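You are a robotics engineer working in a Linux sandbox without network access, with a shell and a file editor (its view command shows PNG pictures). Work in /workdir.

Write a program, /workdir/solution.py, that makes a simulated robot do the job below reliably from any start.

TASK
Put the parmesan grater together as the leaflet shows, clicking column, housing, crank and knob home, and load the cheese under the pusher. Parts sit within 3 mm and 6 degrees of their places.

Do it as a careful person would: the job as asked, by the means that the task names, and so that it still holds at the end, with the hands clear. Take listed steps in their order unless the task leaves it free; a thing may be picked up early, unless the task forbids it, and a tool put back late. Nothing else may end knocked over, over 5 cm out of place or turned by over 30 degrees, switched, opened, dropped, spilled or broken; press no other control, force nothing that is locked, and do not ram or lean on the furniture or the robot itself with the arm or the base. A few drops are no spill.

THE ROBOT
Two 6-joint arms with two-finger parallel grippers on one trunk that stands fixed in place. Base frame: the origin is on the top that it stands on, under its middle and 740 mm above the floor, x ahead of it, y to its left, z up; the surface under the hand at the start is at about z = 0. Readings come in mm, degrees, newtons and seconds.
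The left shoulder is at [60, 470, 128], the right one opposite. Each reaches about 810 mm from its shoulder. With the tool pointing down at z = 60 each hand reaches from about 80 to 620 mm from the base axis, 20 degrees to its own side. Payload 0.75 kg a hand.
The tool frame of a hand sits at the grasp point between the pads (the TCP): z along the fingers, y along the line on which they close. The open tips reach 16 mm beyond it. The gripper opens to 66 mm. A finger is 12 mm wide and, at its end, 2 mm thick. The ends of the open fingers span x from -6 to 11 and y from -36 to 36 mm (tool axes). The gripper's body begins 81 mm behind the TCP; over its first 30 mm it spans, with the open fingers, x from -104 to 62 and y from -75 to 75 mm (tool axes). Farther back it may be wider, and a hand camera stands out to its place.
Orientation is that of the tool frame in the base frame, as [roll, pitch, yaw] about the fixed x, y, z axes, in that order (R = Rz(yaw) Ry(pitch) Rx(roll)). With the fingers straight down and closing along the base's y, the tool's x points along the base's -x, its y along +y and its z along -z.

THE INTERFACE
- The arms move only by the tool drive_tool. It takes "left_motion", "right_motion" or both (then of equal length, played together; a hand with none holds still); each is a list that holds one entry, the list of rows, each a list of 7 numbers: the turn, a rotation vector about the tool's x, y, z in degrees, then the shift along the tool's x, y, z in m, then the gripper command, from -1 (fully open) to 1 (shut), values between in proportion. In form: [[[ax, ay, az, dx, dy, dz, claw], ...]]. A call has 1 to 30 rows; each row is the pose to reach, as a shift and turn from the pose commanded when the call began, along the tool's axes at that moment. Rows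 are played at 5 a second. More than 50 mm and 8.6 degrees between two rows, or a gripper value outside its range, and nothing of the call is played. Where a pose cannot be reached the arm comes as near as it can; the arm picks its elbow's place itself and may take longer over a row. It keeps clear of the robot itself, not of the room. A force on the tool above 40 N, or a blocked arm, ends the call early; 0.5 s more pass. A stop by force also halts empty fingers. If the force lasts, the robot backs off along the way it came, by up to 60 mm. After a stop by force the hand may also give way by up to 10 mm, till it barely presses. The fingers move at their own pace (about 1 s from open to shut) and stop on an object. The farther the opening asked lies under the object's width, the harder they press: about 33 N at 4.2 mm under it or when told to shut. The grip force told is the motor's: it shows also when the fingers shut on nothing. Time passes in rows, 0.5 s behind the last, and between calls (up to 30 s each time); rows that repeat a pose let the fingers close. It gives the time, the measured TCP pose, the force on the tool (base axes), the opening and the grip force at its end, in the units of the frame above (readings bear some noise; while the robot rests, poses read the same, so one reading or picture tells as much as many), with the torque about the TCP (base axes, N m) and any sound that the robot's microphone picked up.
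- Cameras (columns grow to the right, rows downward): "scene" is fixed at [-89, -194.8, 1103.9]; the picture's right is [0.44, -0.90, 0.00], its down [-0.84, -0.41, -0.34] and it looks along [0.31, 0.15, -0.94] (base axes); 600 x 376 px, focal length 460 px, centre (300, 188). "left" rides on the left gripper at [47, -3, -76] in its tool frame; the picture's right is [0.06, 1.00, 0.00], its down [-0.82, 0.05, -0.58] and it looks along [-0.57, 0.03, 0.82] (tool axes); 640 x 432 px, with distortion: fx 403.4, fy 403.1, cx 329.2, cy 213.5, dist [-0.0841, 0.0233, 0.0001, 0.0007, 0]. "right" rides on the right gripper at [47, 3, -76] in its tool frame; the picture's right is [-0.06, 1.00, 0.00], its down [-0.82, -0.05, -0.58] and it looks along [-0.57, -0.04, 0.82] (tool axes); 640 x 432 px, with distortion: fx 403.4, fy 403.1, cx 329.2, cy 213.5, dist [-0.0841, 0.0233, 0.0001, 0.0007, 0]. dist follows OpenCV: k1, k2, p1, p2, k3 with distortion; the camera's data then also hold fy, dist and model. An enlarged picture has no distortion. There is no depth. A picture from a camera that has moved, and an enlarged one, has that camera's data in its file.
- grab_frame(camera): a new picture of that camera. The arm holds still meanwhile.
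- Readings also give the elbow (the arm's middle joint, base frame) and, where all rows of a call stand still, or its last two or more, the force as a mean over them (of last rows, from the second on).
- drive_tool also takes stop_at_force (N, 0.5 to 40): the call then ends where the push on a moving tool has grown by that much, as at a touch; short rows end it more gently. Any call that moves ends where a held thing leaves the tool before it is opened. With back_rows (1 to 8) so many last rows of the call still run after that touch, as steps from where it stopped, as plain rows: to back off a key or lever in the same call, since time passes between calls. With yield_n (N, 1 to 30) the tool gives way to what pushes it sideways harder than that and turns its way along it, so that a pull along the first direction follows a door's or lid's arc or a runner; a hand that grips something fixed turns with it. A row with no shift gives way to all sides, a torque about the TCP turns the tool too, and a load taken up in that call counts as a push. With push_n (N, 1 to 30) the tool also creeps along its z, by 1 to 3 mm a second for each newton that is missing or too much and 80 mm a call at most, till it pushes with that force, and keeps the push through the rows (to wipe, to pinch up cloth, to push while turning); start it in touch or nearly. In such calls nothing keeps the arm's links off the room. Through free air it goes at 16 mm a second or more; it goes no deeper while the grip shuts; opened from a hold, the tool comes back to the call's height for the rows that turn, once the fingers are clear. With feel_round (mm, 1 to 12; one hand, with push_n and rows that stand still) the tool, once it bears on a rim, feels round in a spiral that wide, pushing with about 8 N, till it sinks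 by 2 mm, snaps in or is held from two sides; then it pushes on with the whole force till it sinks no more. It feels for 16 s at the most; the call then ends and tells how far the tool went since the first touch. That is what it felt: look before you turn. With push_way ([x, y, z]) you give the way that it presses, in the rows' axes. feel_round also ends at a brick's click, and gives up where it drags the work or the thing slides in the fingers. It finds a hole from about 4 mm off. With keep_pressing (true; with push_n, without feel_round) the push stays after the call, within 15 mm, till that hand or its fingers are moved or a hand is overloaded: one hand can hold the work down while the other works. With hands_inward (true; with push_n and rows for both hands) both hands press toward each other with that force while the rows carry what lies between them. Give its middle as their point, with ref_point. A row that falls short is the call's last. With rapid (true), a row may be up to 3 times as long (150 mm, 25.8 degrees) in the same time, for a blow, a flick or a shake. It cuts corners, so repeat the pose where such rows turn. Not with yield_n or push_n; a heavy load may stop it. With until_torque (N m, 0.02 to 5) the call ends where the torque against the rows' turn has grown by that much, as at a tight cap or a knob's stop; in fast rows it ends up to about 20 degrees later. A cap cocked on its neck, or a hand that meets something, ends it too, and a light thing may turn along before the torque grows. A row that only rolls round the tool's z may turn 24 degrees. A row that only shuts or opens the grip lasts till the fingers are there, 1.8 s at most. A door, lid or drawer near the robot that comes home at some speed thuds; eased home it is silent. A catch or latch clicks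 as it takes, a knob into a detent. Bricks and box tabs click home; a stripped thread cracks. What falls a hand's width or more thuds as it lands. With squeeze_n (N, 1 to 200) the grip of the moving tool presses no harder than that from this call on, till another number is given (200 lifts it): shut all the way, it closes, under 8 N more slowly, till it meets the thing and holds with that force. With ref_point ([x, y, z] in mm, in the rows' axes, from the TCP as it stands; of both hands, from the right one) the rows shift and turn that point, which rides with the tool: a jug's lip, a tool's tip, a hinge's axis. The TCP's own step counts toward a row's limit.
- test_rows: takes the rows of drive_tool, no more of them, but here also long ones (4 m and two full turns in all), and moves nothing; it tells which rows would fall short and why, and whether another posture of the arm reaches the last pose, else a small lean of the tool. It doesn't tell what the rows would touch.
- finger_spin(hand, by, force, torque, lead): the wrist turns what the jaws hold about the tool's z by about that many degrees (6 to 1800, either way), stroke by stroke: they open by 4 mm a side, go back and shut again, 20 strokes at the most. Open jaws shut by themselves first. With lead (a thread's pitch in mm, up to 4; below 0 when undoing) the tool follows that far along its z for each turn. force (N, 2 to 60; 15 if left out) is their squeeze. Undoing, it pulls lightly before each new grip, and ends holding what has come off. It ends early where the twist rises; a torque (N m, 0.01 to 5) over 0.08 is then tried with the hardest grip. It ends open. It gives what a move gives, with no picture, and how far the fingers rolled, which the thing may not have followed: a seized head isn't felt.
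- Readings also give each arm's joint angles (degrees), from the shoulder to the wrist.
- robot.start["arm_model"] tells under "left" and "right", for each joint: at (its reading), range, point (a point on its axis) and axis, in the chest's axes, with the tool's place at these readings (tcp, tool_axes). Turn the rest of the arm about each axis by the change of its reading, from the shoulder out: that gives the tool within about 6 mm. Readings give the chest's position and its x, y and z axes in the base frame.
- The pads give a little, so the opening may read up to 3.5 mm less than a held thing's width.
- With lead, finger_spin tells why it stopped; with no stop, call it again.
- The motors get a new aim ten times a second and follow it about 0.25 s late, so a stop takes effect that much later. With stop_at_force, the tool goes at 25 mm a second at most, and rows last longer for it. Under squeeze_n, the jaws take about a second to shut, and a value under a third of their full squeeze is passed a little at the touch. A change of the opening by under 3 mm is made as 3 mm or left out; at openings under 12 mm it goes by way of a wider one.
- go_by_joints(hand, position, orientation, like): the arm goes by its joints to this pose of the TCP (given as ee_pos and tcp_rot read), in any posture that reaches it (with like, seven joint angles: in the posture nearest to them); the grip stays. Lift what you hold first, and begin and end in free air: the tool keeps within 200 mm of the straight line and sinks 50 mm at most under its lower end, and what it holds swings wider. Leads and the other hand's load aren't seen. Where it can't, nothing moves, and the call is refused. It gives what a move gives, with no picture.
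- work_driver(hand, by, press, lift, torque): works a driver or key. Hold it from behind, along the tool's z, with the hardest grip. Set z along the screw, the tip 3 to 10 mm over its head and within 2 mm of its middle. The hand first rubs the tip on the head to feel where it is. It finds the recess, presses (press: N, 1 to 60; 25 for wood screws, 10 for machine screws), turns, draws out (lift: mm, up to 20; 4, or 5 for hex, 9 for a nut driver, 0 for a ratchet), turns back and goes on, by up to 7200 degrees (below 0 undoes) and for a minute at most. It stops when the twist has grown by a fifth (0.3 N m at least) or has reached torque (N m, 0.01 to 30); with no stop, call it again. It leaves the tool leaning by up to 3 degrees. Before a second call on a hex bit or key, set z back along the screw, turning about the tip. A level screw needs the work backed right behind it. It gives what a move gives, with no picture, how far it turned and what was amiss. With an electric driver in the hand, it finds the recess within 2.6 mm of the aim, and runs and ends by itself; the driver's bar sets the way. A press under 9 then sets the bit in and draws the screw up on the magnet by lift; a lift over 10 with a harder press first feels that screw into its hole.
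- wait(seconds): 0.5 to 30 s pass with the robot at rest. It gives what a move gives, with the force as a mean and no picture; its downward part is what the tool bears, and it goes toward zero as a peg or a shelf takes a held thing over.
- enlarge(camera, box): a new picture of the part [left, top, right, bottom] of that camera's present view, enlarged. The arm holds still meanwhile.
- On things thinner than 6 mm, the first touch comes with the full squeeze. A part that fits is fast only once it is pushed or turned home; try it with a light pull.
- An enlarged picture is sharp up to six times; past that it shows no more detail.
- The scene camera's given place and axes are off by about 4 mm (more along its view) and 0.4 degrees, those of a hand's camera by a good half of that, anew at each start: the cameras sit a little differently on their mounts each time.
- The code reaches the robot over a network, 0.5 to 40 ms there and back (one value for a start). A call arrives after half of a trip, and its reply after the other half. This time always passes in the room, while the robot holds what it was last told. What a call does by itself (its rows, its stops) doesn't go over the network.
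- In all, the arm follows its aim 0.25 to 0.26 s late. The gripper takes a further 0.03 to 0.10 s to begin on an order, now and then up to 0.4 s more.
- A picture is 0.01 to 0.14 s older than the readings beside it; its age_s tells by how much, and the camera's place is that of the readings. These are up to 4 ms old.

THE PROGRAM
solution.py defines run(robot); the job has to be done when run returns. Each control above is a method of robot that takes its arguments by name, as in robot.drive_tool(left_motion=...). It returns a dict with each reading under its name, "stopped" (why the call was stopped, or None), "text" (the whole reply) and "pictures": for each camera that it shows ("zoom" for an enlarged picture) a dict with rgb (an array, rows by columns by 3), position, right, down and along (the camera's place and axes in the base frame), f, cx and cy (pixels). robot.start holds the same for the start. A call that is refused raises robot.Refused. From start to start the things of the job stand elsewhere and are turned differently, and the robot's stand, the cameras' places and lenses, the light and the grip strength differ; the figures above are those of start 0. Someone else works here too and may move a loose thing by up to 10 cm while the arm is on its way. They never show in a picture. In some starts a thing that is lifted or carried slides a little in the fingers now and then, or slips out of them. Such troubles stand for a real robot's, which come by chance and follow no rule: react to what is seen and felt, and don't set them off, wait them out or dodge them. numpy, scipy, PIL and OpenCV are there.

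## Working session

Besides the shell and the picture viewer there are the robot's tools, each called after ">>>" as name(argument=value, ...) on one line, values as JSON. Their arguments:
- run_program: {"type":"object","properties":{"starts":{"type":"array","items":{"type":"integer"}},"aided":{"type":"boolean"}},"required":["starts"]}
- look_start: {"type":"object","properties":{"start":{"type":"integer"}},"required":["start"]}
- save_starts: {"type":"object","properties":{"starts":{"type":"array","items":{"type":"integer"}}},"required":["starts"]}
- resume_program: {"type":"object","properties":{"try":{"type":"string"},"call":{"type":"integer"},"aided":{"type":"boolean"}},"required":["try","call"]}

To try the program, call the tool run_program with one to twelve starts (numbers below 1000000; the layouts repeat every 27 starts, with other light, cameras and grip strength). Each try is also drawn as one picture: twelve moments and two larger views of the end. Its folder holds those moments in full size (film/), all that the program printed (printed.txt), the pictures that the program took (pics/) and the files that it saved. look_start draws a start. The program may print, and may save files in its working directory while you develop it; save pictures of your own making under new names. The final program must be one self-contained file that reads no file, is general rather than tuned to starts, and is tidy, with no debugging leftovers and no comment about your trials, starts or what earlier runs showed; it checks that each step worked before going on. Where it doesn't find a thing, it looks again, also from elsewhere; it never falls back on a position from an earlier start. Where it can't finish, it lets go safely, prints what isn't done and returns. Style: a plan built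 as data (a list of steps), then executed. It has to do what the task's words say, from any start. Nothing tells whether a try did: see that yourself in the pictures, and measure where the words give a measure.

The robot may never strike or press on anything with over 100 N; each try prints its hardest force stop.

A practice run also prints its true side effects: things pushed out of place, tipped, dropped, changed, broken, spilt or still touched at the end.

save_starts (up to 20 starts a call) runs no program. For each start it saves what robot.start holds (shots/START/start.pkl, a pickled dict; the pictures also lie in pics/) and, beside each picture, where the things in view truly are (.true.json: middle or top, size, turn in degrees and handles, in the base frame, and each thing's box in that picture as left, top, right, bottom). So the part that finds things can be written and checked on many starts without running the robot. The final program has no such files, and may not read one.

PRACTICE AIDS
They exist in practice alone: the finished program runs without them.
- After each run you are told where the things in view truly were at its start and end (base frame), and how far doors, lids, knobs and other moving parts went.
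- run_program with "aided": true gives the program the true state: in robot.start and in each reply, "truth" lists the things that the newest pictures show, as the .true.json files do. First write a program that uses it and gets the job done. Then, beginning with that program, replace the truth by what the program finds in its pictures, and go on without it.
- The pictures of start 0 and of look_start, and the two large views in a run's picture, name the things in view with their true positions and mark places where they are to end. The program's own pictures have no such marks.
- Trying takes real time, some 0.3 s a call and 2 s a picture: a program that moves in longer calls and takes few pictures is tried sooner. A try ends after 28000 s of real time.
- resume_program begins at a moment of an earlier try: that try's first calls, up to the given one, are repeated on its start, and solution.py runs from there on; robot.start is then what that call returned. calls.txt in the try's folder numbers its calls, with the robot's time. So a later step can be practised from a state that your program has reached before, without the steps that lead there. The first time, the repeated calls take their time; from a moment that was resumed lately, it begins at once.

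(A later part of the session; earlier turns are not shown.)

```bash
cd /workdir && sed -n '420,560p' src/j_work.py; cat src/h_arms.py
```

```text
        name, hand, seen, self.views = step.part, self.hand, False, []
        for look in range(4):
            if look < 2:
                view = self.snap(OTHER[hand], self.middle(name), 90) if look else self.snap(hand)
            else:
                self.park(OTHER[hand])
                view = self.look_round(hand, self.middle(name), (25, 60))
            self.track_grater(view, but=name)
            seen |= bool(self.track(view, name))
            if look and seen and self.sits(step):
                return True
        return False

    def seen_loaded(self):
        """Looks that the cheese has not stuck in the hopper, and that it lies down the chute."""
        place, vote, self.views = self.where("base") @ PLACES["cheese"], 0.0, []
        hand = self.nearer_hand(place[:3, 3], None)
        view = self.look_round(hand, self.middle("hopper"), (17, 30))
        self.track_grater(view)
        LOG("vote funnel", funnel_cover(self.belief, view))  # DEV
        if funnel_cover(self.belief, view) > 0.1:
            self.track_grater(self.look_round(hand, self.middle("hopper"), (55, 85)))
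            self.belief = wedged_cheese(self.belief, self.views)
            return False
        for _ in range(3):
            view = self.look_round(hand, apply(place, 31 * Z), (70, 90))
            self.track_grater(view)
            vote += cheese_vote(self.belief, view)
            LOG("vote cheese", vote)  # DEV
            if abs(vote) > 0.5:
                break
        if vote > 0:
            self.attach("cheese", place)
        LOG("vote hopper", evidence(self.belief, self.views, "hopper"))  # DEV
        if evidence(self.belief, self.views, "hopper") < 0.25 or not self.sits(STEPS["hopper"]):
            self.done.discard("hopper")
        return vote > 0

    def verify(self, step):
        good = self.seen_loaded() if step.part == "cheese" else self.seen_seated(step)
        if not good and not (step.push == CLICK and self.clicked()):
            self.belief.put(step.part, self.where(step.part), spread(3, 3))
            raise Mishap(f"the {step.part} does not sit in its place")
        self.done.add(step.part)

    def clear_hands(self, step=None):
        """Puts back what a hand still holds, and takes both hands out of the way."""
        for hand in sorted(self.engaged, key=lambda hand: bool(self.held(hand))):
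            name = self.held(hand)
            if name:
                self.relax(hand)
            own = step is not None and name == step.part
            if name and self.stances[hand].opening < 1.5:
                fallen = shift(0, 0, 6 - apply(self.where(name), SHAPES[name].corners)[:, 2].min())
                over = own and self.misfit(step)[0] < 10 and (self.place(step)[2, 2] > 0.9
                                                             or self.started(step))
                self.belief.put(name, self.place(step) if over else fallen @ self.where(name), spread(3, 3))
            elif name and not (own and self.started(step)):
                self.put_down(hand, self.taken_at[hand])
                continue
            self.let_go(hand)
        for hand in SIDE:
            self.park(hand)

    def assemble(self, step, again):
        """One attempt at a step."""
        if again:
            self.check_grater()
            if step.part == "cheese" and self.seen_loaded():
                return
        if self.belief.holder.get(step.part) != "base":
            if not (step.push == CLICK and self.clicked() and self.started(step)):
                self.clicks_before = self.clicks
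                self.fetch(step)
            if self.held(self.hand):
                self.fit(step)
            else:
                self.attach(step.part, self.where(step.part))
        self.verify(step)

    def persist(self, step=None):
        """Surveys the table or carries out a step, trying again after a mishap."""
        self.clicks_before = self.clicks
        for attempt in range(ATTEMPTS):
            try:
                if step or attempt:
                    self.clear_hands(step)
                if self.reading["time"] > TIME_LIMIT:
                    break
                self.assemble(step, attempt > 0) if step else self.survey()
                return True
            except Mishap as mishap:
                LOG("MISHAP", mishap, _tb.extract_tb(mishap.__traceback__)[-1].name, ">".join(f.name for f in _tb.extract_tb(mishap.__traceback__)[1:] if f.name[0] != "_"))  # DEV
                print(f"{step.part if step else 'survey'}: {mishap}")
        return False

    def withdraw(self, step):
        for _ in range(3):
            try:
                return self.clear_hands(step)
            except Mishap as mishap:
                print(f"withdrawing: {mishap}")


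LEFT_FIRST, RIGHT_FIRST = ("left", "right"), ("right", "left")
PLAN = [
    Step("bowl", LEFT_FIRST, "base", depth=6),
    Step("column", RIGHT_FIRST, "base", depth=20, push=CLICK),
    Step("housing", RIGHT_FIRST, "column", depth=16, push=CLICK),
    Step("drum", ("left",), "housing", depth=64, lead=40, push=3),
    Step("crank", ("right",), "drum", depth=13, lead=50, push=CLICK, braced=True),
    Step("knob", ("right",), "crank", depth=18, lead=45, push=CLICK, braced=True),
    Step("hopper", RIGHT_FIRST, "housing", depth=12),
    Step("cheese", LEFT_FIRST, "housing", depth=8, lead=38, push=0, drop=41, squeeze=5),
    Step("pusher", RIGHT_FIRST, "housing", depth=24, lead=35, push=0, drop=1.5),
]
STEPS = {step.part: step for step in PLAN}


def run(robot):
    fitter, step = Fitter(robot), None
    going = RESUME(fitter) or fitter.persist()
    for _ in range(2 * len(PLAN)):
        pending = [step for step in PLAN if step.part not in fitter.done]
        if not pending or not going:
            break
        step = pending[0]
        SAVE(fitter, step)  # DEV
        going = fitter.persist(step)
    fitter.withdraw(step)
    left = [step.part for step in PLAN if step.part not in fitter.done]
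    print("Not done: " + ", ".join(left) if left else "The grater is put together and loaded.")


# ----------------------------------------------------------------------------------------------
# Driving the soft arms
# ----------------------------------------------------------------------------------------------
# Degrees from each joint to its command after it has turned down, and after it has turned up.
LAG = np.array([[-0.3, -0.62, -0.5, -0.08, -0.08, -0.2], [0.3, 0.5, 0.3, 0.08, 0.08, 0.2]])
COMPLIANCE = np.array([0.45, 0.23, 0.2, 0.8, 0.55, 3.0])  # degrees that it yields to a newton metre
IN_LINE = spread([0.5, 0.5, 2.5], 0.9)  # the slack of a part that is lined up with its place
PARKED = np.array([25.0, -15.0, 90.0, 0.0, 100.0, 0.0])


class Mishap(Exception):
    """A step did not go as meant."""


def yielding(hand, q, force, point, joints=6):
    """How far the first so many joints yield to a force at a point (both in base axes)."""
    elbow, wrist, _, axes = arm_chain(hand, q)
    pivots = np.array([shoulder(hand), shoulder(hand), elbow, wrist, wrist, wrist])
    torques = np.sum(np.cross(point - pivots, force) * axes, 1) / 1000
    return COMPLIANCE * torques * (np.arange(6) < joints)


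def sag(hand, q):
    elbow, wrist, tool, _ = arm_chain(hand, q)
    return sum(yielding(hand, q, -weight * Z, point, joints) for weight, point, joints in
               ((4.3, elbow, 2), (2.4, wrist, 3), (5.5, apply(tool, [0, 0, -115]), 6)))


class Arms:
    """Moves the arms and keeps track of their readings, commands and play."""

    def __init__(self, robot):
        self.robot, self.reading, self.clicks = robot, robot.start, 0
        self.mounts = {
            hand: inverse(tool_pose(hand, np.delete(robot.start["arm_model"][hand]["at"], 2)))
            @ camera_pose(robot.start["pictures"][hand]) for hand in SIDE}
        self.belief, self.views, self.serial = Belief(self.mounts), [], itertools.count()
        self.stances = {hand: Stance(self.read_joints(hand), OPEN, next(self.serial))
                        for hand in SIDE}
        for stance in self.stances.values():
            self.belief.add(stance.play, np.zeros(6), JOINT_PLAY)
        self.aim = {hand: stance.q for hand, stance in self.stances.items()}
        self.adrift = set(SIDE)  # the hands whose last command is not known exactly
        self.jaws = dict.fromkeys(SIDE, OPEN)
        self.lag = dict.fromkeys(SIDE, LAG)
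        self.push = {hand: np.zeros(6) for hand in SIDE}
        self.clutter = None

    def read_joints(self, hand):
        turned = Rotation.from_euler("xyz", self.reading[hand + "_tcp_rot"], degrees=True)
        coarse = np.delete(np.array(self.reading[hand + "_joint angles"], float), 2)
        wanted, got = pose(turned.as_matrix(), self.reading[hand + "_ee_pos"]), tool_pose(hand, coarse)
        miss = np.r_[wanted[:3, 3] - got[:3, 3], turn_vector(wanted[:3, :3] @ got[:3, :3].T)]
        moves = jacobian(hand, coarse)
        return coarse + np.linalg.solve(moves.T @ moves + 0.3 * np.eye(6), moves.T @ miss)

    def note(self, reply):
        self.reading = reply
        self.clicks += any(word in reply["text"].lower() for word in ("click", "snap"))
        self.stances = dict(self.stances)
        for hand, earlier in self.stances.items():
            now = Stance(self.read_joints(hand), reply[hand + "_opening"], next(self.serial))
            self.belief.add_play(now.play, earlier.play, play_kept(now.q, earlier.q))
            self.stances[hand] = now
        moments = [self.stances] + [view.stances for view in self.views]
        needed = {stance.play for moment in moments for stance in moment.values()}
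        for key in [key for key in self.belief.mean if isinstance(key, int) and key not in needed]:
            self.belief.drop(key)

    def where(self, name):
        return self.belief.where(name, self.stances)

    def held(self, hand):
        return next((name for name, holder in self.belief.holder.items() if holder == hand), None)

    def loose(self):
        return [name for name, holder in self.belief.holder.items()
                if name not in LANDMARKS and not holder]

    def room(self, hand):
        berths = dict.fromkeys(self.belief.holder, 0)
        return Room(self.belief, self.stances, hand, self.clutter, berths, self.permits)

    def rooms(self, part, lifted=False, absent=None):
        """Each arm's room, the other being parked, to take a part or to put it somewhere."""
        parked = {hand: stance._replace(q=PARKED) for hand, stance in self.stances.items()}
        berths = {name: (10 if lifted else 2) * (name in self.loose() and name != part)
                  for name in self.belief.holder if name != absent and not (lifted and name == part)}
        permits = (lambda hand, qs: False) if lifted else self.permits
        return {hand: Room(self.belief, parked, hand, self.clutter, berths, permits) for hand in SIDE}

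    def joints(self, hand, tool):
        """The joint readings near the present ones that truly bring the tool to a pose."""
        now, _, play = self.stances[hand]
        errors = self.belief.mean[hand, "offsets"] + self.belief.mean[play]
        for q in postures(hand, inverse(self.belief.stand(hand)) @ tool, -8):
            q = q - errors
            if np.abs(q - now).max() < 80 and np.all((q > JOINT_LOW) & (q < JOINT_HIGH)):
                return q
        raise Mishap(f"the {hand} arm does not reach")

    def rows(self, hand, commands, opening):
        """Joint commands as a motion for the robot."""
        back, rows, last = inverse(tool_pose(hand, self.aim[hand])), [], np.zeros(3)
        for q in commands:
            step = back @ tool_pose(hand, q)
            short = turn_vector(step)
            last = min(short, short - 360 * unit(short), key=lambda way, last=last: norm(way - last))
            rows.append(np.r_[last, step[:3, 3] / 1000, 1 - 2 * opening / OPEN].tolist())
        return {hand + "_motion": [rows]}

    def permits(self, hand, qs):
        """Asks the robot whether it would take these postures, with a little to spare."""
        qs = [q - sag(hand, q) + [0, 0.5, 0.8, 0, 0, 0] for q in qs]
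        way = np.linspace(self.aim[hand], qs[-1], 13)[1:]
        try:
            text = self.robot.test_rows(**self.rows(hand, [*way, *qs[::-1]], OPEN))["text"]
        except self.robot.Refused:
            return False
        short = re.search(r"short: row ([\d, ]+)", text)
        return not short or int(short[1].split(",")[-1]) <= len(way)

    def anchor(self, hand):
        """Commands the present posture outright, so that later rows have a known beginning."""
        q = self.stances[hand].q - sag(hand, self.stances[hand].q)
        tool = tool_pose(hand, q)
        try:
            self.note(self.robot.go_by_joints(
                hand=hand, position=tool[:3, 3].tolist(), like=np.insert(q, 2, 0).tolist(),
                orientation=Rotation.from_matrix(tool[:3, :3]).as_euler("xyz", True).tolist()))
        except self.robot.Refused:
            return
        self.adrift.discard(hand)
        self.commanded({hand: q})

    def commanded(self, aims):
        """Notes where a call has left the commands; after a stop they are the readings."""
        stopped = self.reading["stopped"]
        for hand, aim in aims.items():
            self.aim[hand] = self.stances[hand].q if stopped else aim
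        if stopped:
            self.adrift.update(aims)
            raise Mishap(stopped)

    def drive(self, commands, **options):
        """Plays rows of joint commands, given for one hand or for both."""
        for first in range(0, max(map(len, commands.values())), 30):
            for hand, qs in commands.items():
                options.update(self.rows(hand, qs[first:first + 30], self.jaws[hand]))
            try:
                self.note(self.robot.drive_tool(**options))
            except self.robot.Refused as refusal:
                self.adrift.update(commands)
                raise Mishap(f"a move was refused: {refusal}") from None
            self.commanded({hand: qs[:first + 30][-1] for hand, qs in commands.items()})

    def command(self, hand, q, step):
        """The command that brings the joints to q when they come by this step."""
        (down, up), droop = self.lag[hand], sag(hand, q)
        friction = (up - down) / 2
        friction[1] += 0.5 * (abs(droop[1]) - 0.75)  # the shoulder's grows with its load
        return q - droop + (up + down) / 2 + friction * np.tanh(step / 0.04)

    def follow(self, hand, path, speed):
        """Goes through postures, easing in and out, at up to so many mm a row."""
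        path = np.array([self.stances[hand].q, *path])
        ends = np.cumsum([0] + [joint_travel(a, b) + 1e-6 for a, b in zip(path, path[1:])])
        self.lag[hand] = LAG + (self.lag[hand] - LAG) * play_kept(path[0], path[-1])
        self.push[hand] = np.zeros(6)
        for count in range(max(1, int(ends[-1] / speed / 3)), 200):
            share = np.linspace(0, 1, count + 1)
            share -= 0.5 * np.sin(2 * math.pi * share) / (2 * math.pi)
            qs = np.column_stack([np.interp(share * ends[-1], ends, joint) for joint in path.T])
            commands = [self.command(hand, q, q - before) for before, q in zip(qs, qs[1:])]
            steps, rows = ([gap(a, b) for a, b in itertools.pairwise(tool_pose(hand, q) for q in line)]
                           for line in (qs, [self.aim[hand], *commands]))
            if max(steps)[0] < speed and np.all(np.max(rows, 0) < [49, 8.4]):
                return self.drive({hand: commands})
        self.adrift.add(hand)
        raise Mishap(f"the {hand} arm is too far from its command")

    def travel(self, hand, goal, path=None):
        """Goes to a posture, round whatever is in the way."""
        if hand in self.adrift:
            self.anchor(hand)
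        opening = max(self.stances[hand].opening, self.jaws[hand])
        if path is None and goal is not None:
            room, q = self.room(hand), self.stances[hand].q
            path = room.route(q, goal, opening)
            if not path and goal is not PARKED:
                legs = [room.route(q, PARKED, opening), room.route(PARKED, goal, opening)]
                path = all(legs) and legs[0] + legs[1]
        if not path:
            raise Mishap(f"there is no clear way for the {hand} arm")
        self.follow(hand, path, 32 if self.held(hand) else 45)
        if np.abs(self.stances[hand].q - goal).max() > 4:
            self.adrift.add(hand)
            raise Mishap(f"the {hand} arm fell short")

    def park(self, hand):
        """Takes an empty hand out of the way, drawing it back first if it is hemmed in."""
        for _ in range(3):
            if np.abs(self.stances[hand].q - PARKED).max() < 3:
                return
            try:
                return self.travel(hand, PARKED)
            except Mishap:
                self.slide(hand, shift(15 * Z) @ self.where(hand) @ shift(0, 0, -20))

    def slide(self, hand, goal):
        """Moves the tool in a straight line."""
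        start = self.where(hand)
        self.follow(hand, [self.joints(hand, blend(start, goal, share))
                           for share in np.linspace(0, 1, 7)[1:]], 10)

    def miss(self, hand, goal, tip):
        """The shift of a frame riding on the tool, and the turn, that lack to a goal of the tool."""
        rest = inverse(self.where(hand) @ tip) @ goal @ tip
        return np.r_[rest[:3, 3], turn_vector(rest)]

    def joint_step(self, hand, goal, tip, slack, least):
        """The joints' step to a goal. The wrist makes up for steps too small for the stiffer joints."""
        q = self.stances[hand].q
        tool, whole = tool_pose(hand, q), self.joints(hand, goal) - q
        moves = adjoint(inverse(tool @ tip) @ shift(tool[:3, 3])) @ jacobian(hand, q) / slack[:, None]
        for smallest in (least, 0.06):
            arm = whole[:3] * (np.abs(whole[:3]) > smallest)
            rest = moves[:, :3] @ (whole[:3] - arm)
            wrist = np.linalg.lstsq(moves[:, 3:], rest, rcond=None)[0]
            if np.all(np.abs(rest - moves[:, 3:] @ wrist) < 0.7):
                break
        return np.r_[arm, whole[3:] + wrist]

    def stride(self, hand, step, count, push=0.0):
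        """Commands for a short step of the joints; those that are not to turn keep their command."""
        q, before = self.stances[hand].q, self.push[hand]
        aim = np.where(np.abs(step) > 0.02, self.command(hand, q + step, step), self.aim[hand] - before)
        self.push[hand] = push + np.zeros(6)
        return list(np.linspace(aim - step + before, aim + push, count + 1)[1:])

    def learn_lag(self, hand, meant, step):
        error = 0.7 * (meant - self.stances[hand].q) * (np.abs(step) > 0.02)
        share = np.where(LAG * step > 0, 1, [0.4, 0.3, 0.4, 1, 1, 1])
        self.lag[hand] = np.clip(self.lag[hand] + share * error, LAG - 0.6, LAG + 0.6)

    def nudge(self, hand, goal, tip, slack):
        """Takes one step to a near goal."""
        q, step = self.stances[hand].q, self.joint_step(hand, goal, tip, slack, 0.5)
        self.drive({hand: self.stride(hand, step, 2 + int(joint_travel(q, q + step) / 18))})
        self.learn_lag(hand, q + step, step)

    def settle(self, hand, goal, tip, slack, tries=6):
        """Steps to a near goal until a frame riding on the tool is within the slack of it."""
        for _ in range(tries):
            if np.all(np.abs(self.miss(hand, goal, tip)) < slack):
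                break
            self.nudge(hand, goal, tip, slack)
        if np.any(np.abs(self.miss(hand, goal, tip)) > slack + 4):
            raise Mishap(f"the {hand} hand does not get where it should")

    def feed(self, hand, goal, tip, limit, brace=None, pace=3.5):
        """Feeds the tool to a goal along -z of a frame riding on it, and returns how far it ends
        short. Held up, it pushes ever harder, up to a limit (N); a bracing hand pushes back."""
        axis, clicks, force, backing = (goal @ tip)[:3, 2], self.clicks, 0.0, 8.0
        short = -self.miss(hand, goal, tip)[2]
        braced = self.where(brace or hand)[:3, 3]  # DEV
        for _ in range(70):
            if short < 1 or force > limit or self.clicks > clicks:
                break
            q, length = self.stances[hand].q, min(pace, short + 0.5)
            step = self.joint_step(hand, shift((short - length) * axis) @ goal, tip, IN_LINE, 0.06)
            point = apply(tool_pose(hand, q), tip[:3, 3])
            rows = {hand: self.stride(hand, step, 2, yielding(hand, q, -force * axis, point))}
            if brace:
                rows[brace] = self.stride(brace, np.zeros(6), 2, yielding(
                    brace, self.stances[brace].q, (force + backing) * axis, self.where(brace)[:3, 3]))
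            self.drive({side: qs + qs[-1:] * (2 if force or brace else 0) for side, qs in rows.items()})
            before, short = short, -self.miss(hand, goal, tip)[2]
            LOG("feed", hand, short, "F", force, self.miss(hand, goal, tip)[[0, 1, 3, 4]], np.array(self.reading.get(hand + "_mean force", [])), *((axis @ (self.where(brace)[:3, 3] - braced), backing, np.array(self.reading.get(brace + "_mean force", []))) if brace else ()))  # DEV
            efforts = np.array([self.reading.get(side + "_mean force", 0 * Z) for side in rows])
            if np.linalg.norm(efforts, axis=1).max() > 35:
                break
            backing = np.clip(backing + np.clip(0.7 * axis @ efforts.sum(0), -3, 6), 4, 30)
            if before - short < 0.35 * length:
                if short < 2:
                    break
                force += 3.0
            elif before - short > 0.7 * length:
                if not force:
                    self.learn_lag(hand, q + step, step)
                force = max(0.0, force - 1.5)
        return short

    def relax(self, *hands):
        """Takes the strain out of arms where they are."""
        rows = {}
        for hand in hands:
            self.push[hand] = np.zeros(6)
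            rows[hand] = np.linspace(self.aim[hand], self.command(hand, self.stances[hand].q, 0), 5)[1:]
        self.drive(rows)

    def set_jaws(self, hand, opening, squeeze=200):
        self.jaws[hand] = min(opening, OPEN)
        self.drive({hand: [self.aim[hand]] * (3 if squeeze > 10 else 10)}, squeeze_n=squeeze)
```

```bash
cd /workdir && cat dev/trace.py; grep -n "DEV\|RESUME\|LOG(" src/*.py | grep -v "# DEV$"; grep -c "# DEV" src/*.py; grep -v "TEXT stops so far" runs/021_start63/trace.txt | awk '/STEP crank/,/STEP knob/' | grep -E "feed|MISHAP|inserted|hold|grip |TEXT|fit " | cut -c1-220 | head -90
```

```text
# ---- development trace (not part of the solution)
import pickle as _pk, time as _tm, sys as _sy, traceback as _tb
np.set_printoptions(precision=2,suppress=True,linewidth=200,legacy='1.25')
_T={'cell':None,'n':0,'pics':0,'log':[],'truth':{},'f':None}
_TRUE={'grater base':'base','grater column':'column','grater housing':'housing','grating drum':'drum','grater hopper':'hopper','cheese pusher':'pusher','parmesan chunk':'cheese','grater crank':'crank','grater knob':'knob','cheese bowl':'bowl','wide parts board':'wide board','small parts board':'small board','leaflet':'leaflet'}
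def LOG(*a):
    if _T['f'] is None: _T['f']=open('trace.txt','w')
    c=_T['cell']; print('%d p%d %.0fs'%(_T['n'],_T['pics']-1,c.reading['time'] if c else 0),*[round(float(x),2) if isinstance(x,(float,np.floating)) else x for x in a],file=_T['f'],flush=True)
def _snapb(b): return (dict(b.mean),dict(b.holder),b.covariance.copy())
def _stack(): return '>'.join(f.name for f in _tb.extract_stack()[:-1] if f.filename.endswith('solution.py') and f.name[0] not in '_<' and f.name!='run')
class _Robot:
    def __init__(s,r):
        s.r=r; s.start=r.start; s.Refused=r.Refused
        if r.start['time']>1: s.start={**r.start,**{k:v for k,v in _pk.load(open('/workdir/runs/%s/start.pkl'%open('/workdir/dev/resume.txt').read().split()[0],'rb')).items() if k in('pictures','arm_model')}}
        _pk.dump(s.start,open('start.pkl','wb'))
    def __getattr__(s,name):
        def _call(**kw):
            _sg.setitimer(_sg.ITIMER_VIRTUAL,240)
            e=dict(name=name,kw=kw,stack=_stack(),cpu=_tm.process_time())
            try: r=getattr(s.r,name)(**kw)
            except s.Refused as x: LOG('REFUSED',name,x); raise
            _T['n']+=1; e.update(n=_T['n'],r={k:v for k,v in r.items() if k!='pictures'},pics={c:{k:v for k,v in p.items() if k!='rgb'} for c,p in r['pictures'].items()})
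            _T['pics']+=len(r['pictures']); _T['log'].append(e)
            for t in r.get('truth',[]): _T['truth'][_TRUE.get(t['name'])]=t
            extra=[l for l in r['text'].split('\n') if not l.startswith(('time','left','right','chest'))]
            if extra and 'time' in r: LOG('TEXT',' | '.join(extra)[:300])
            return r
        return _call
def _wrap(cls,name,after):
    f=getattr(cls,name)
    def _w(s,*a,**k):
        _T['cell']=s; r=f(s,*a,**k); after(s,r,*a,**k); return r
    setattr(cls,name,_w)
def _err(s,n):
    t=_T['truth']
    if n in t and 'base' in t and n in s.belief.holder and 'base' in s.belief.holder: return s.middle(n)-t[n]['centre']-(n!='base')*(s.middle('base')-t['base']['centre'])
    return ''
def _a_snap(s,v,*a,**k):
    v.entry=_T['log'][-1]; v.no=_T['pics']-1; v.entry.update(stances={h:tuple(x) for h,x in v.stances.items()},before=_snapb(s.belief)); v.entry['after']=v.entry['before']
def _a_track(s,r,v,n):
    v.entry['after']=_snapb(s.belief)
    if r is not None and n not in LANDMARKS[1:]: LOG('track p%d'%v.no,v.hand,n,r,np.array([*s.belief.support(v,n),s.belief.tint(v,n)]),_err(s,n))
def _a_find(s,r,n,views,*a,**k):
    b=_snapb(s.belief)
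    for v in views: v.entry['after']=b
    LOG('find',n,r,[v.no for v in views],*((s.middle(n).round(),'up',s.where(n)[2,:3],_err(s,n)) if n in s.belief.holder else ()))
_wrap(Eyes,'snap',_a_snap); _wrap(Eyes,'track',_a_track); _wrap(Eyes,'find',_a_find)
_wrap(Arms,'settle',lambda s,r,h,g,tip,*a,**k:LOG('settle',h,s.miss(h,g,tip),'lag',(s.lag[h]-LAG).mean(0)))
def GRIP(s,v,n,pads,res):
    v.entry['after']=_snapb(s.belief); d=inverse(ON_PADS)@s.belief.mean[n]@pads
    LOG('track p%d'%v.no,v.hand,n,True,'HELD',np.array([r[0] for r in res]),'slip',d[:3,3],turn_vector(d),_err(s,n))
def SAVE(w,step):
    _T['skip']=None; LOG('STEP',step.part)
    _pk.dump(dict({k:v for k,v in w.__dict__.items() if k not in ('robot','reading','belief','lenses','views','serial','stances','openings')},b=_snapb(w.belief),st={h:tuple(x) for h,x in w.stances.items()},t=w.reading['time']),open('state_%s.pkl'%step.part,'wb'))
def RESUME(w):
    if w.reading['time']<1: return False
    run,part=open('/workdir/dev/resume.txt').read().split(); s=_pk.load(open(f'/workdir/runs/{run}/state_{part}.pkl','rb'))
    w.belief.mean,w.belief.holder,w.belief.covariance=s.pop('b'); w.stances={h:Stance(*x) for h,x in s.pop('st').items()}; w.__dict__.update(s); w.serial=itertools.count(100000); _T['skip']=part; return True
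import signal as _sg
_LIMIT=5400
def _die(*a): _sg.signal(_sg.SIGALRM,_sg.SIG_DFL); _sg.alarm(60); raise KeyboardInterrupt('watchdog')
_run=run
def run(robot):
    _sg.signal(_sg.SIGALRM,_die); _sg.signal(_sg.SIGVTALRM,_die); _sg.alarm(_LIMIT); _sg.setitimer(_sg.ITIMER_VIRTUAL,240)
    try: _run(_Robot(robot))
    finally:
        c=_T['cell']; LOG('cpu',_tm.process_time())
        _pk.dump(_T['log'],open('log.pkl','wb')); _pk.dump(dict(gains=c.gains,mounts=c.mounts,clutter=c.clutter,belief=_snapb(c.belief),stances={h:tuple(x) for h,x in c.stances.items()}),open('cell.pkl','wb'))
src/j_work.py:541:    going = RESUME(fitter) or fitter.persist()
src/a_kin.py:0
src/b_shape.py:0
src/c_parts.py:0
src/d_view.py:0
src/e_belief.py:0
src/f_search.py:0
src/g_room.py:0
src/h_arms.py:2
src/i_looks.py:3
src/j_work.py:14
258 p77 367s hold crank None inf  pusher
262 p79 376s regrip pusher right 1.93 [ 335. -450.   -0.] up [-0. -0.  1.]
270 p82 384s grip pusher right opening 40.8 42 [ 42.  10. 109.  -2.  74.  -5.]
276 p83 397s feed right 22.82 F 0.0 [-0.9  -0.28 -0.08  0.03] []
277 p83 398s feed right 18.42 F 0.0 [-0.25 -0.61 -0.13 -0.1 ] []
278 p83 399s feed right 13.72 F 0.0 [-0.42  1.67  0.23  0.05] []
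279 p83 400s feed right 9.53 F 0.0 [ 0.75  0.1  -0.07  0.1 ] []
280 p83 401s feed right 4.42 F 0.0 [ 0.47 -0.29 -0.15  0.04] []
281 p83 402s feed right 3.1 F 0.0 [-1.21 -0.44  0.11  0.4 ] []
282 p83 403s feed right 2.78 F 3.0 [-1.72 -0.58 -0.14  0.59] [-3.37  0.08 15.41]
298 p85 415s hold crank None inf  None
298 p85 415s MISHAP there is no way to take hold of the crank fetch assemble>fetch
315 p88 436s hold crank None inf  None
315 p88 436s regrip crank right 8.47 [ 227. -322.   12.] up [-0.  0.  1.]
322 p91 445s grip crank right opening 24.5 26 [ 56. -10. 149.  -4.  60.  23.]
327 p92 454s feed right 22.5 F 0.0 [-0.33 -0.56 -0.09 -0.06] []
328 p92 455s feed right 17.53 F 0.0 [ 0.38 -0.76 -0.19 -0.14] []
329 p92 456s feed right 13.71 F 0.0 [-0.32  0.87  0.25  0.28] []
330 p92 457s feed right 9.2 F 0.0 [-0.03  0.87  0.29  0.16] []
331 p92 458s feed right 4.6 F 0.0 [-0.58  0.39  0.2   0.16] []
332 p92 458s feed right 3.54 F 0.0 [-1.09 -0.24 -0.51 -0.07] []
333 p92 460s feed right 3.55 F 3.0 [-1.18 -0.73 -0.73 -0.03] [-0.29 -3.62 16.88]
340 p94 469s hold crank right 3.63 [ 0.06 -0.25 -0.97] None
348 p97 482s grip crank right opening 24.5 26 [ 52.  -5. 139. -12.  55. -40.]
350 p98 484s fit crank 2.37 pad [ 1.45  0.14 14.86] z [ 0.26 -0.01 -0.97] y [-0.01 -1.    0.  ]
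371 p103 519s grip drum left opening 52.7 53 [ 52.  24.  85.  46.  56. -79.]
382 p106 529s feed right 7.75 F 0.0 [-0.4   0.36 -0.05  0.08] [-4.78 -5.82  2.01] -0.14 8.0 [ 4.18  0.77 -0.18]
383 p106 530s feed right 5.1 F 0.0 [ 0.87  0.68 -0.11 -0.23] [-4.36 -8.49  2.35] -0.18 11.48 [ 3.16  4.81 -0.2 ]
384 p106 531s feed right 0.46 F 0.0 [ 0.81  0.45 -0.   -0.08] [-4.4  -5.69  2.18] -0.15 14.18 [ 0.95  8.67 -2.3 ]
385 p106 533s feed right 10.44 F 0.0 [ 0.37  0.37 -0.05 -0.06] [ -6.69 -10.06   4.3 ] -0.13 8.0 [ 3.6   2.87 -0.73]
386 p106 534s feed right 9.07 F 0.0 [0.37 0.2  0.28 0.03] [-13.53 -21.82   8.11] -0.85 13.46 [2.12 9.27 0.09]
387 p106 535s feed right 8.16 F 0.0 [-0.28  0.4   0.44  0.12] [-12.66 -20.04   7.52] -1.04 19.46 [ 6.56  9.69 -0.01]
388 p106 537s feed right 7.62 F 3.0 [-0.33  0.07  0.24  0.17] [-11.26 -22.93   6.75] -0.92 25.46 [ 4.75 18.86 -0.34]
389 p106 538s feed right 6.72 F 6.0 [-0.41 -0.17 -0.08  0.27] [-12.44 -25.     6.05] 0.98 29.66 [ 5.97 20.12 -4.19]
390 p106 539s feed right 6.23 F 9.0 [-0.5  -0.03  0.01  0.25] [-14.65 -25.93   5.28] 2.66 30.0 [ 8.75 19.25 -3.69]
391 p106 541s feed right 5.08 F 12.0 [-0.85 -0.21 -0.07  0.08] [-12.85 -26.21   6.54] 2.78 30.0 [ 5.7  25.36 -6.15]
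392 p106 542s feed right 3.39 F 15.0 [-1.08 -0.14  0.25  0.06] [-14.88 -28.8    6.38] 2.75 30.0 [ 9.11 25.01 -4.98]
393 p106 543s feed right 3.23 F 15.0 [-1.03 -0.33  0.2  -0.01] [-16.71 -34.91   7.47] 2.61 30.0 [ 6.92 25.83 -5.26]
394 p106 544s inserted crank [ 1.   -6.52  0.63] 0.46 False
395 p106 546s feed right 27.4 F 0.0 [-0.59  0.47  0.37 -0.09] []
396 p106 546s feed right 22.45 F 0.0 [-1.19  0.97  0.05 -0.24] []
397 p106 547s feed right 16.55 F 0.0 [-0.92  0.23  0.01 -0.32] []
398 p106 548s feed right 9.52 F 0.0 [ 0.01  0.21 -0.08  0.06] []
399 p106 549s feed right 3.1 F 0.0 [-0.39 -1.1   0.23 -0.02] []
400 p106 550s feed right -0.44 F 0.0 [-0.63 -0.02  0.26 -0.16] []
405 p107 557s fit crank 6.07 pad [ 3.5   0.23 10.66] z [ 0.31  0.01 -0.95] y [ 0.03 -1.    0.  ]
416 p112 576s grip drum left opening 52.0 53 [ 52.  24.  86.  47.  55. -80.]
417 p112 577s feed left 3.34 F 0.0 [-0.79  0.03 -0.03  0.1 ] []
418 p112 578s feed left 3.26 F 3.0 [-1.11 -0.25 -0.2   0.26] [-7.63 17.85  0.61]
427 p115 586s feed right 9.57 F 0.0 [-0.04  0.44 -0.03  0.13] [-2.91 -6.16  1.28] -0.0 8.0 [-2.97 15.5   2.83]
428 p115 588s feed right 5.29 F 0.0 [ 1.47  1.3   0.44 -0.7 ] [-4.11 -6.11  3.38] 0.15 5.0 [-2.42 12.87  3.52]
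429 p115 589s feed right 1.54 F 0.0 [ 1.53  1.14  0.29 -0.18] [-4.32 -5.46  1.89] 0.24 4.0 [-0.77 11.24  4.31]
430 p115 590s feed right -0.69 F 0.0 [ 1.28  1.15  0.02 -0.34] [ -5.44 -11.2    5.76] 0.08 4.0 [-0.89 12.52  3.53]
431 p115 591s feed right 12.19 F 0.0 [ 0.97  1.22  0.08 -0.39] [-14.22 -23.72  11.99] -0.3 8.0 [ 0.95 13.3   5.77]
432 p115 593s feed right 11.71 F 3.0 [ 0.71  1.33  0.16 -0.16] [-14.82 -23.41   8.54] -0.21 14.0 [-2.44 23.91  2.4 ]
433 p115 594s feed right 10.84 F 6.0 [ 0.4   1.31  0.22 -0.06] [-15.15 -27.09   9.79] 0.1 17.7 [-1.16 26.78  1.97]
435 p115 597s inserted crank [1.39 0.83 0.13] inf False
436 p115 598s feed right 20.01 F 0.0 [ 2.71 -0.66  0.42  0.02] []
437 p115 599s feed right 16.7 F 0.0 [ 3.1  -1.14  0.17  0.32] []
438 p115 600s feed right 12.5 F 0.0 [4.28 0.51 0.06 0.61] []
439 p115 601s feed right 8.0 F 0.0 [ 5.32  0.96 -0.08  0.75] []
440 p115 602s feed right 3.2 F 0.0 [ 2.47 -0.25 -0.05  0.24] []
441 p115 602s feed right -0.33 F 0.0 [ 0.05  0.53 -0.17 -0.11] []
446 p116 609s fit crank inf pad [3.85 0.3  9.34] z [ 0.32  0.02 -0.95] y [ 0.04 -1.   -0.01]
446 p116 609s MISHAP the crank cannot be fitted as it is held bring assemble>fit>bring
452 p116 627s feed right 23.86 F 0.0 [-1.06 -2.42 -0.04 -0.14] []
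453 p116 628s feed right 19.45 F 0.0 [-0.35  0.29 -0.01  0.27] []
454 p116 629s feed right 14.82 F 0.0 [0.03 0.53 0.06 0.14] []
455 p116 630s feed right 9.98 F 0.0 [ 0.36  0.45  0.11 -0.07] []
456 p116 630s feed right 6.33 F 0.0 [-0.3  -0.03  0.08 -0.08] []
457 p116 632s feed right 1.38 F 0.0 [ 0.65  0.78  0.09 -0.16] []
458 p116 632s feed right -0.43 F 0.0 [ 0.24  0.62  0.05 -0.03] []
475 p121 664s hold crank right 4.31 [ 0.07 -0.24 -0.97] None
482 p124 676s grip crank right opening 24.5 26 [ 53.  -5. 138. -12.  55. -36.]
484 p125 678s fit crank 3.04 pad [-0.95  0.11 14.71] z [ 0.26  0.01 -0.97] y [ 0. -1. -0.]
498 p130 708s grip drum left opening 52.0 53 [ 52.  24.  85.  47.  55. -79.]
506 p133 715s feed right 10.05 F 0.0 [-2.66 -0.7  -0.42  0.49] [-3.02 -6.9   1.08] -0.0 8.0 [-3.19 13.29  0.91]
507 p133 716s feed right 9.52 F 0.0 [-2.86 -0.35 -0.2   0.62] [ -7.3  -12.45   0.93] -0.53 5.21 [-6.38 14.62  1.53]
508 p133 717s feed right 8.39 F 3.0 [-4.14 -0.16  0.12  0.72] [ -8.18 -14.57   2.85] -0.66 6.94 [-3.37 16.57  1.17]
509 p133 719s feed right 7.59 F 6.0 [-4.79 -0.54 -0.03  0.77] [ -8.   -18.27   1.05] -0.6 8.28 [-1.45 16.4   0.76]
510 p133 720s feed right 3.02 F 9.0 [0.14 0.42 0.17 0.07] [-3.04 -6.16 -0.59] 1.39 11.7 [ 2.99 15.59  1.64]
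511 p133 721s feed right -1.33 F 7.5 [ 1.16  0.18  0.09 -0.25] [-4.23 -9.79  1.87] 1.58 8.7 [ 1.67 12.61 -0.58]
512 p133 723s feed right 10.4 F 0.0 [0.23 0.21 0.11 0.2 ] [ -7.93 -13.34   3.95] -1.41 8.0 [-1.79 10.75  0.12]
513 p133 724s feed right 10.04 F 0.0 [0.19 0.11 0.11 0.13] [ -9.27 -17.94   7.38] -1.66 11.96 [-1.04 15.58  1.58]
514 p133 725s feed right 9.71 F 3.0 [0.18 0.08 0.12 0.2 ] [-10.38 -22.47   4.84] -1.95 15.89 [ 3.56 16.13  3.33]
515 p133 725s TEXT heard: snap | stops so far: 1, the hardest at 40 N
515 p133 726s feed right 8.66 F 6.0 [0.75 0.08 0.09 0.12] [-12.76 -27.31   7.09] -1.86 21.66 [ 0.72 26.98  0.81]
516 p133 728s inserted crank [ 0.82 -1.81  0.16] -1.33 True
```

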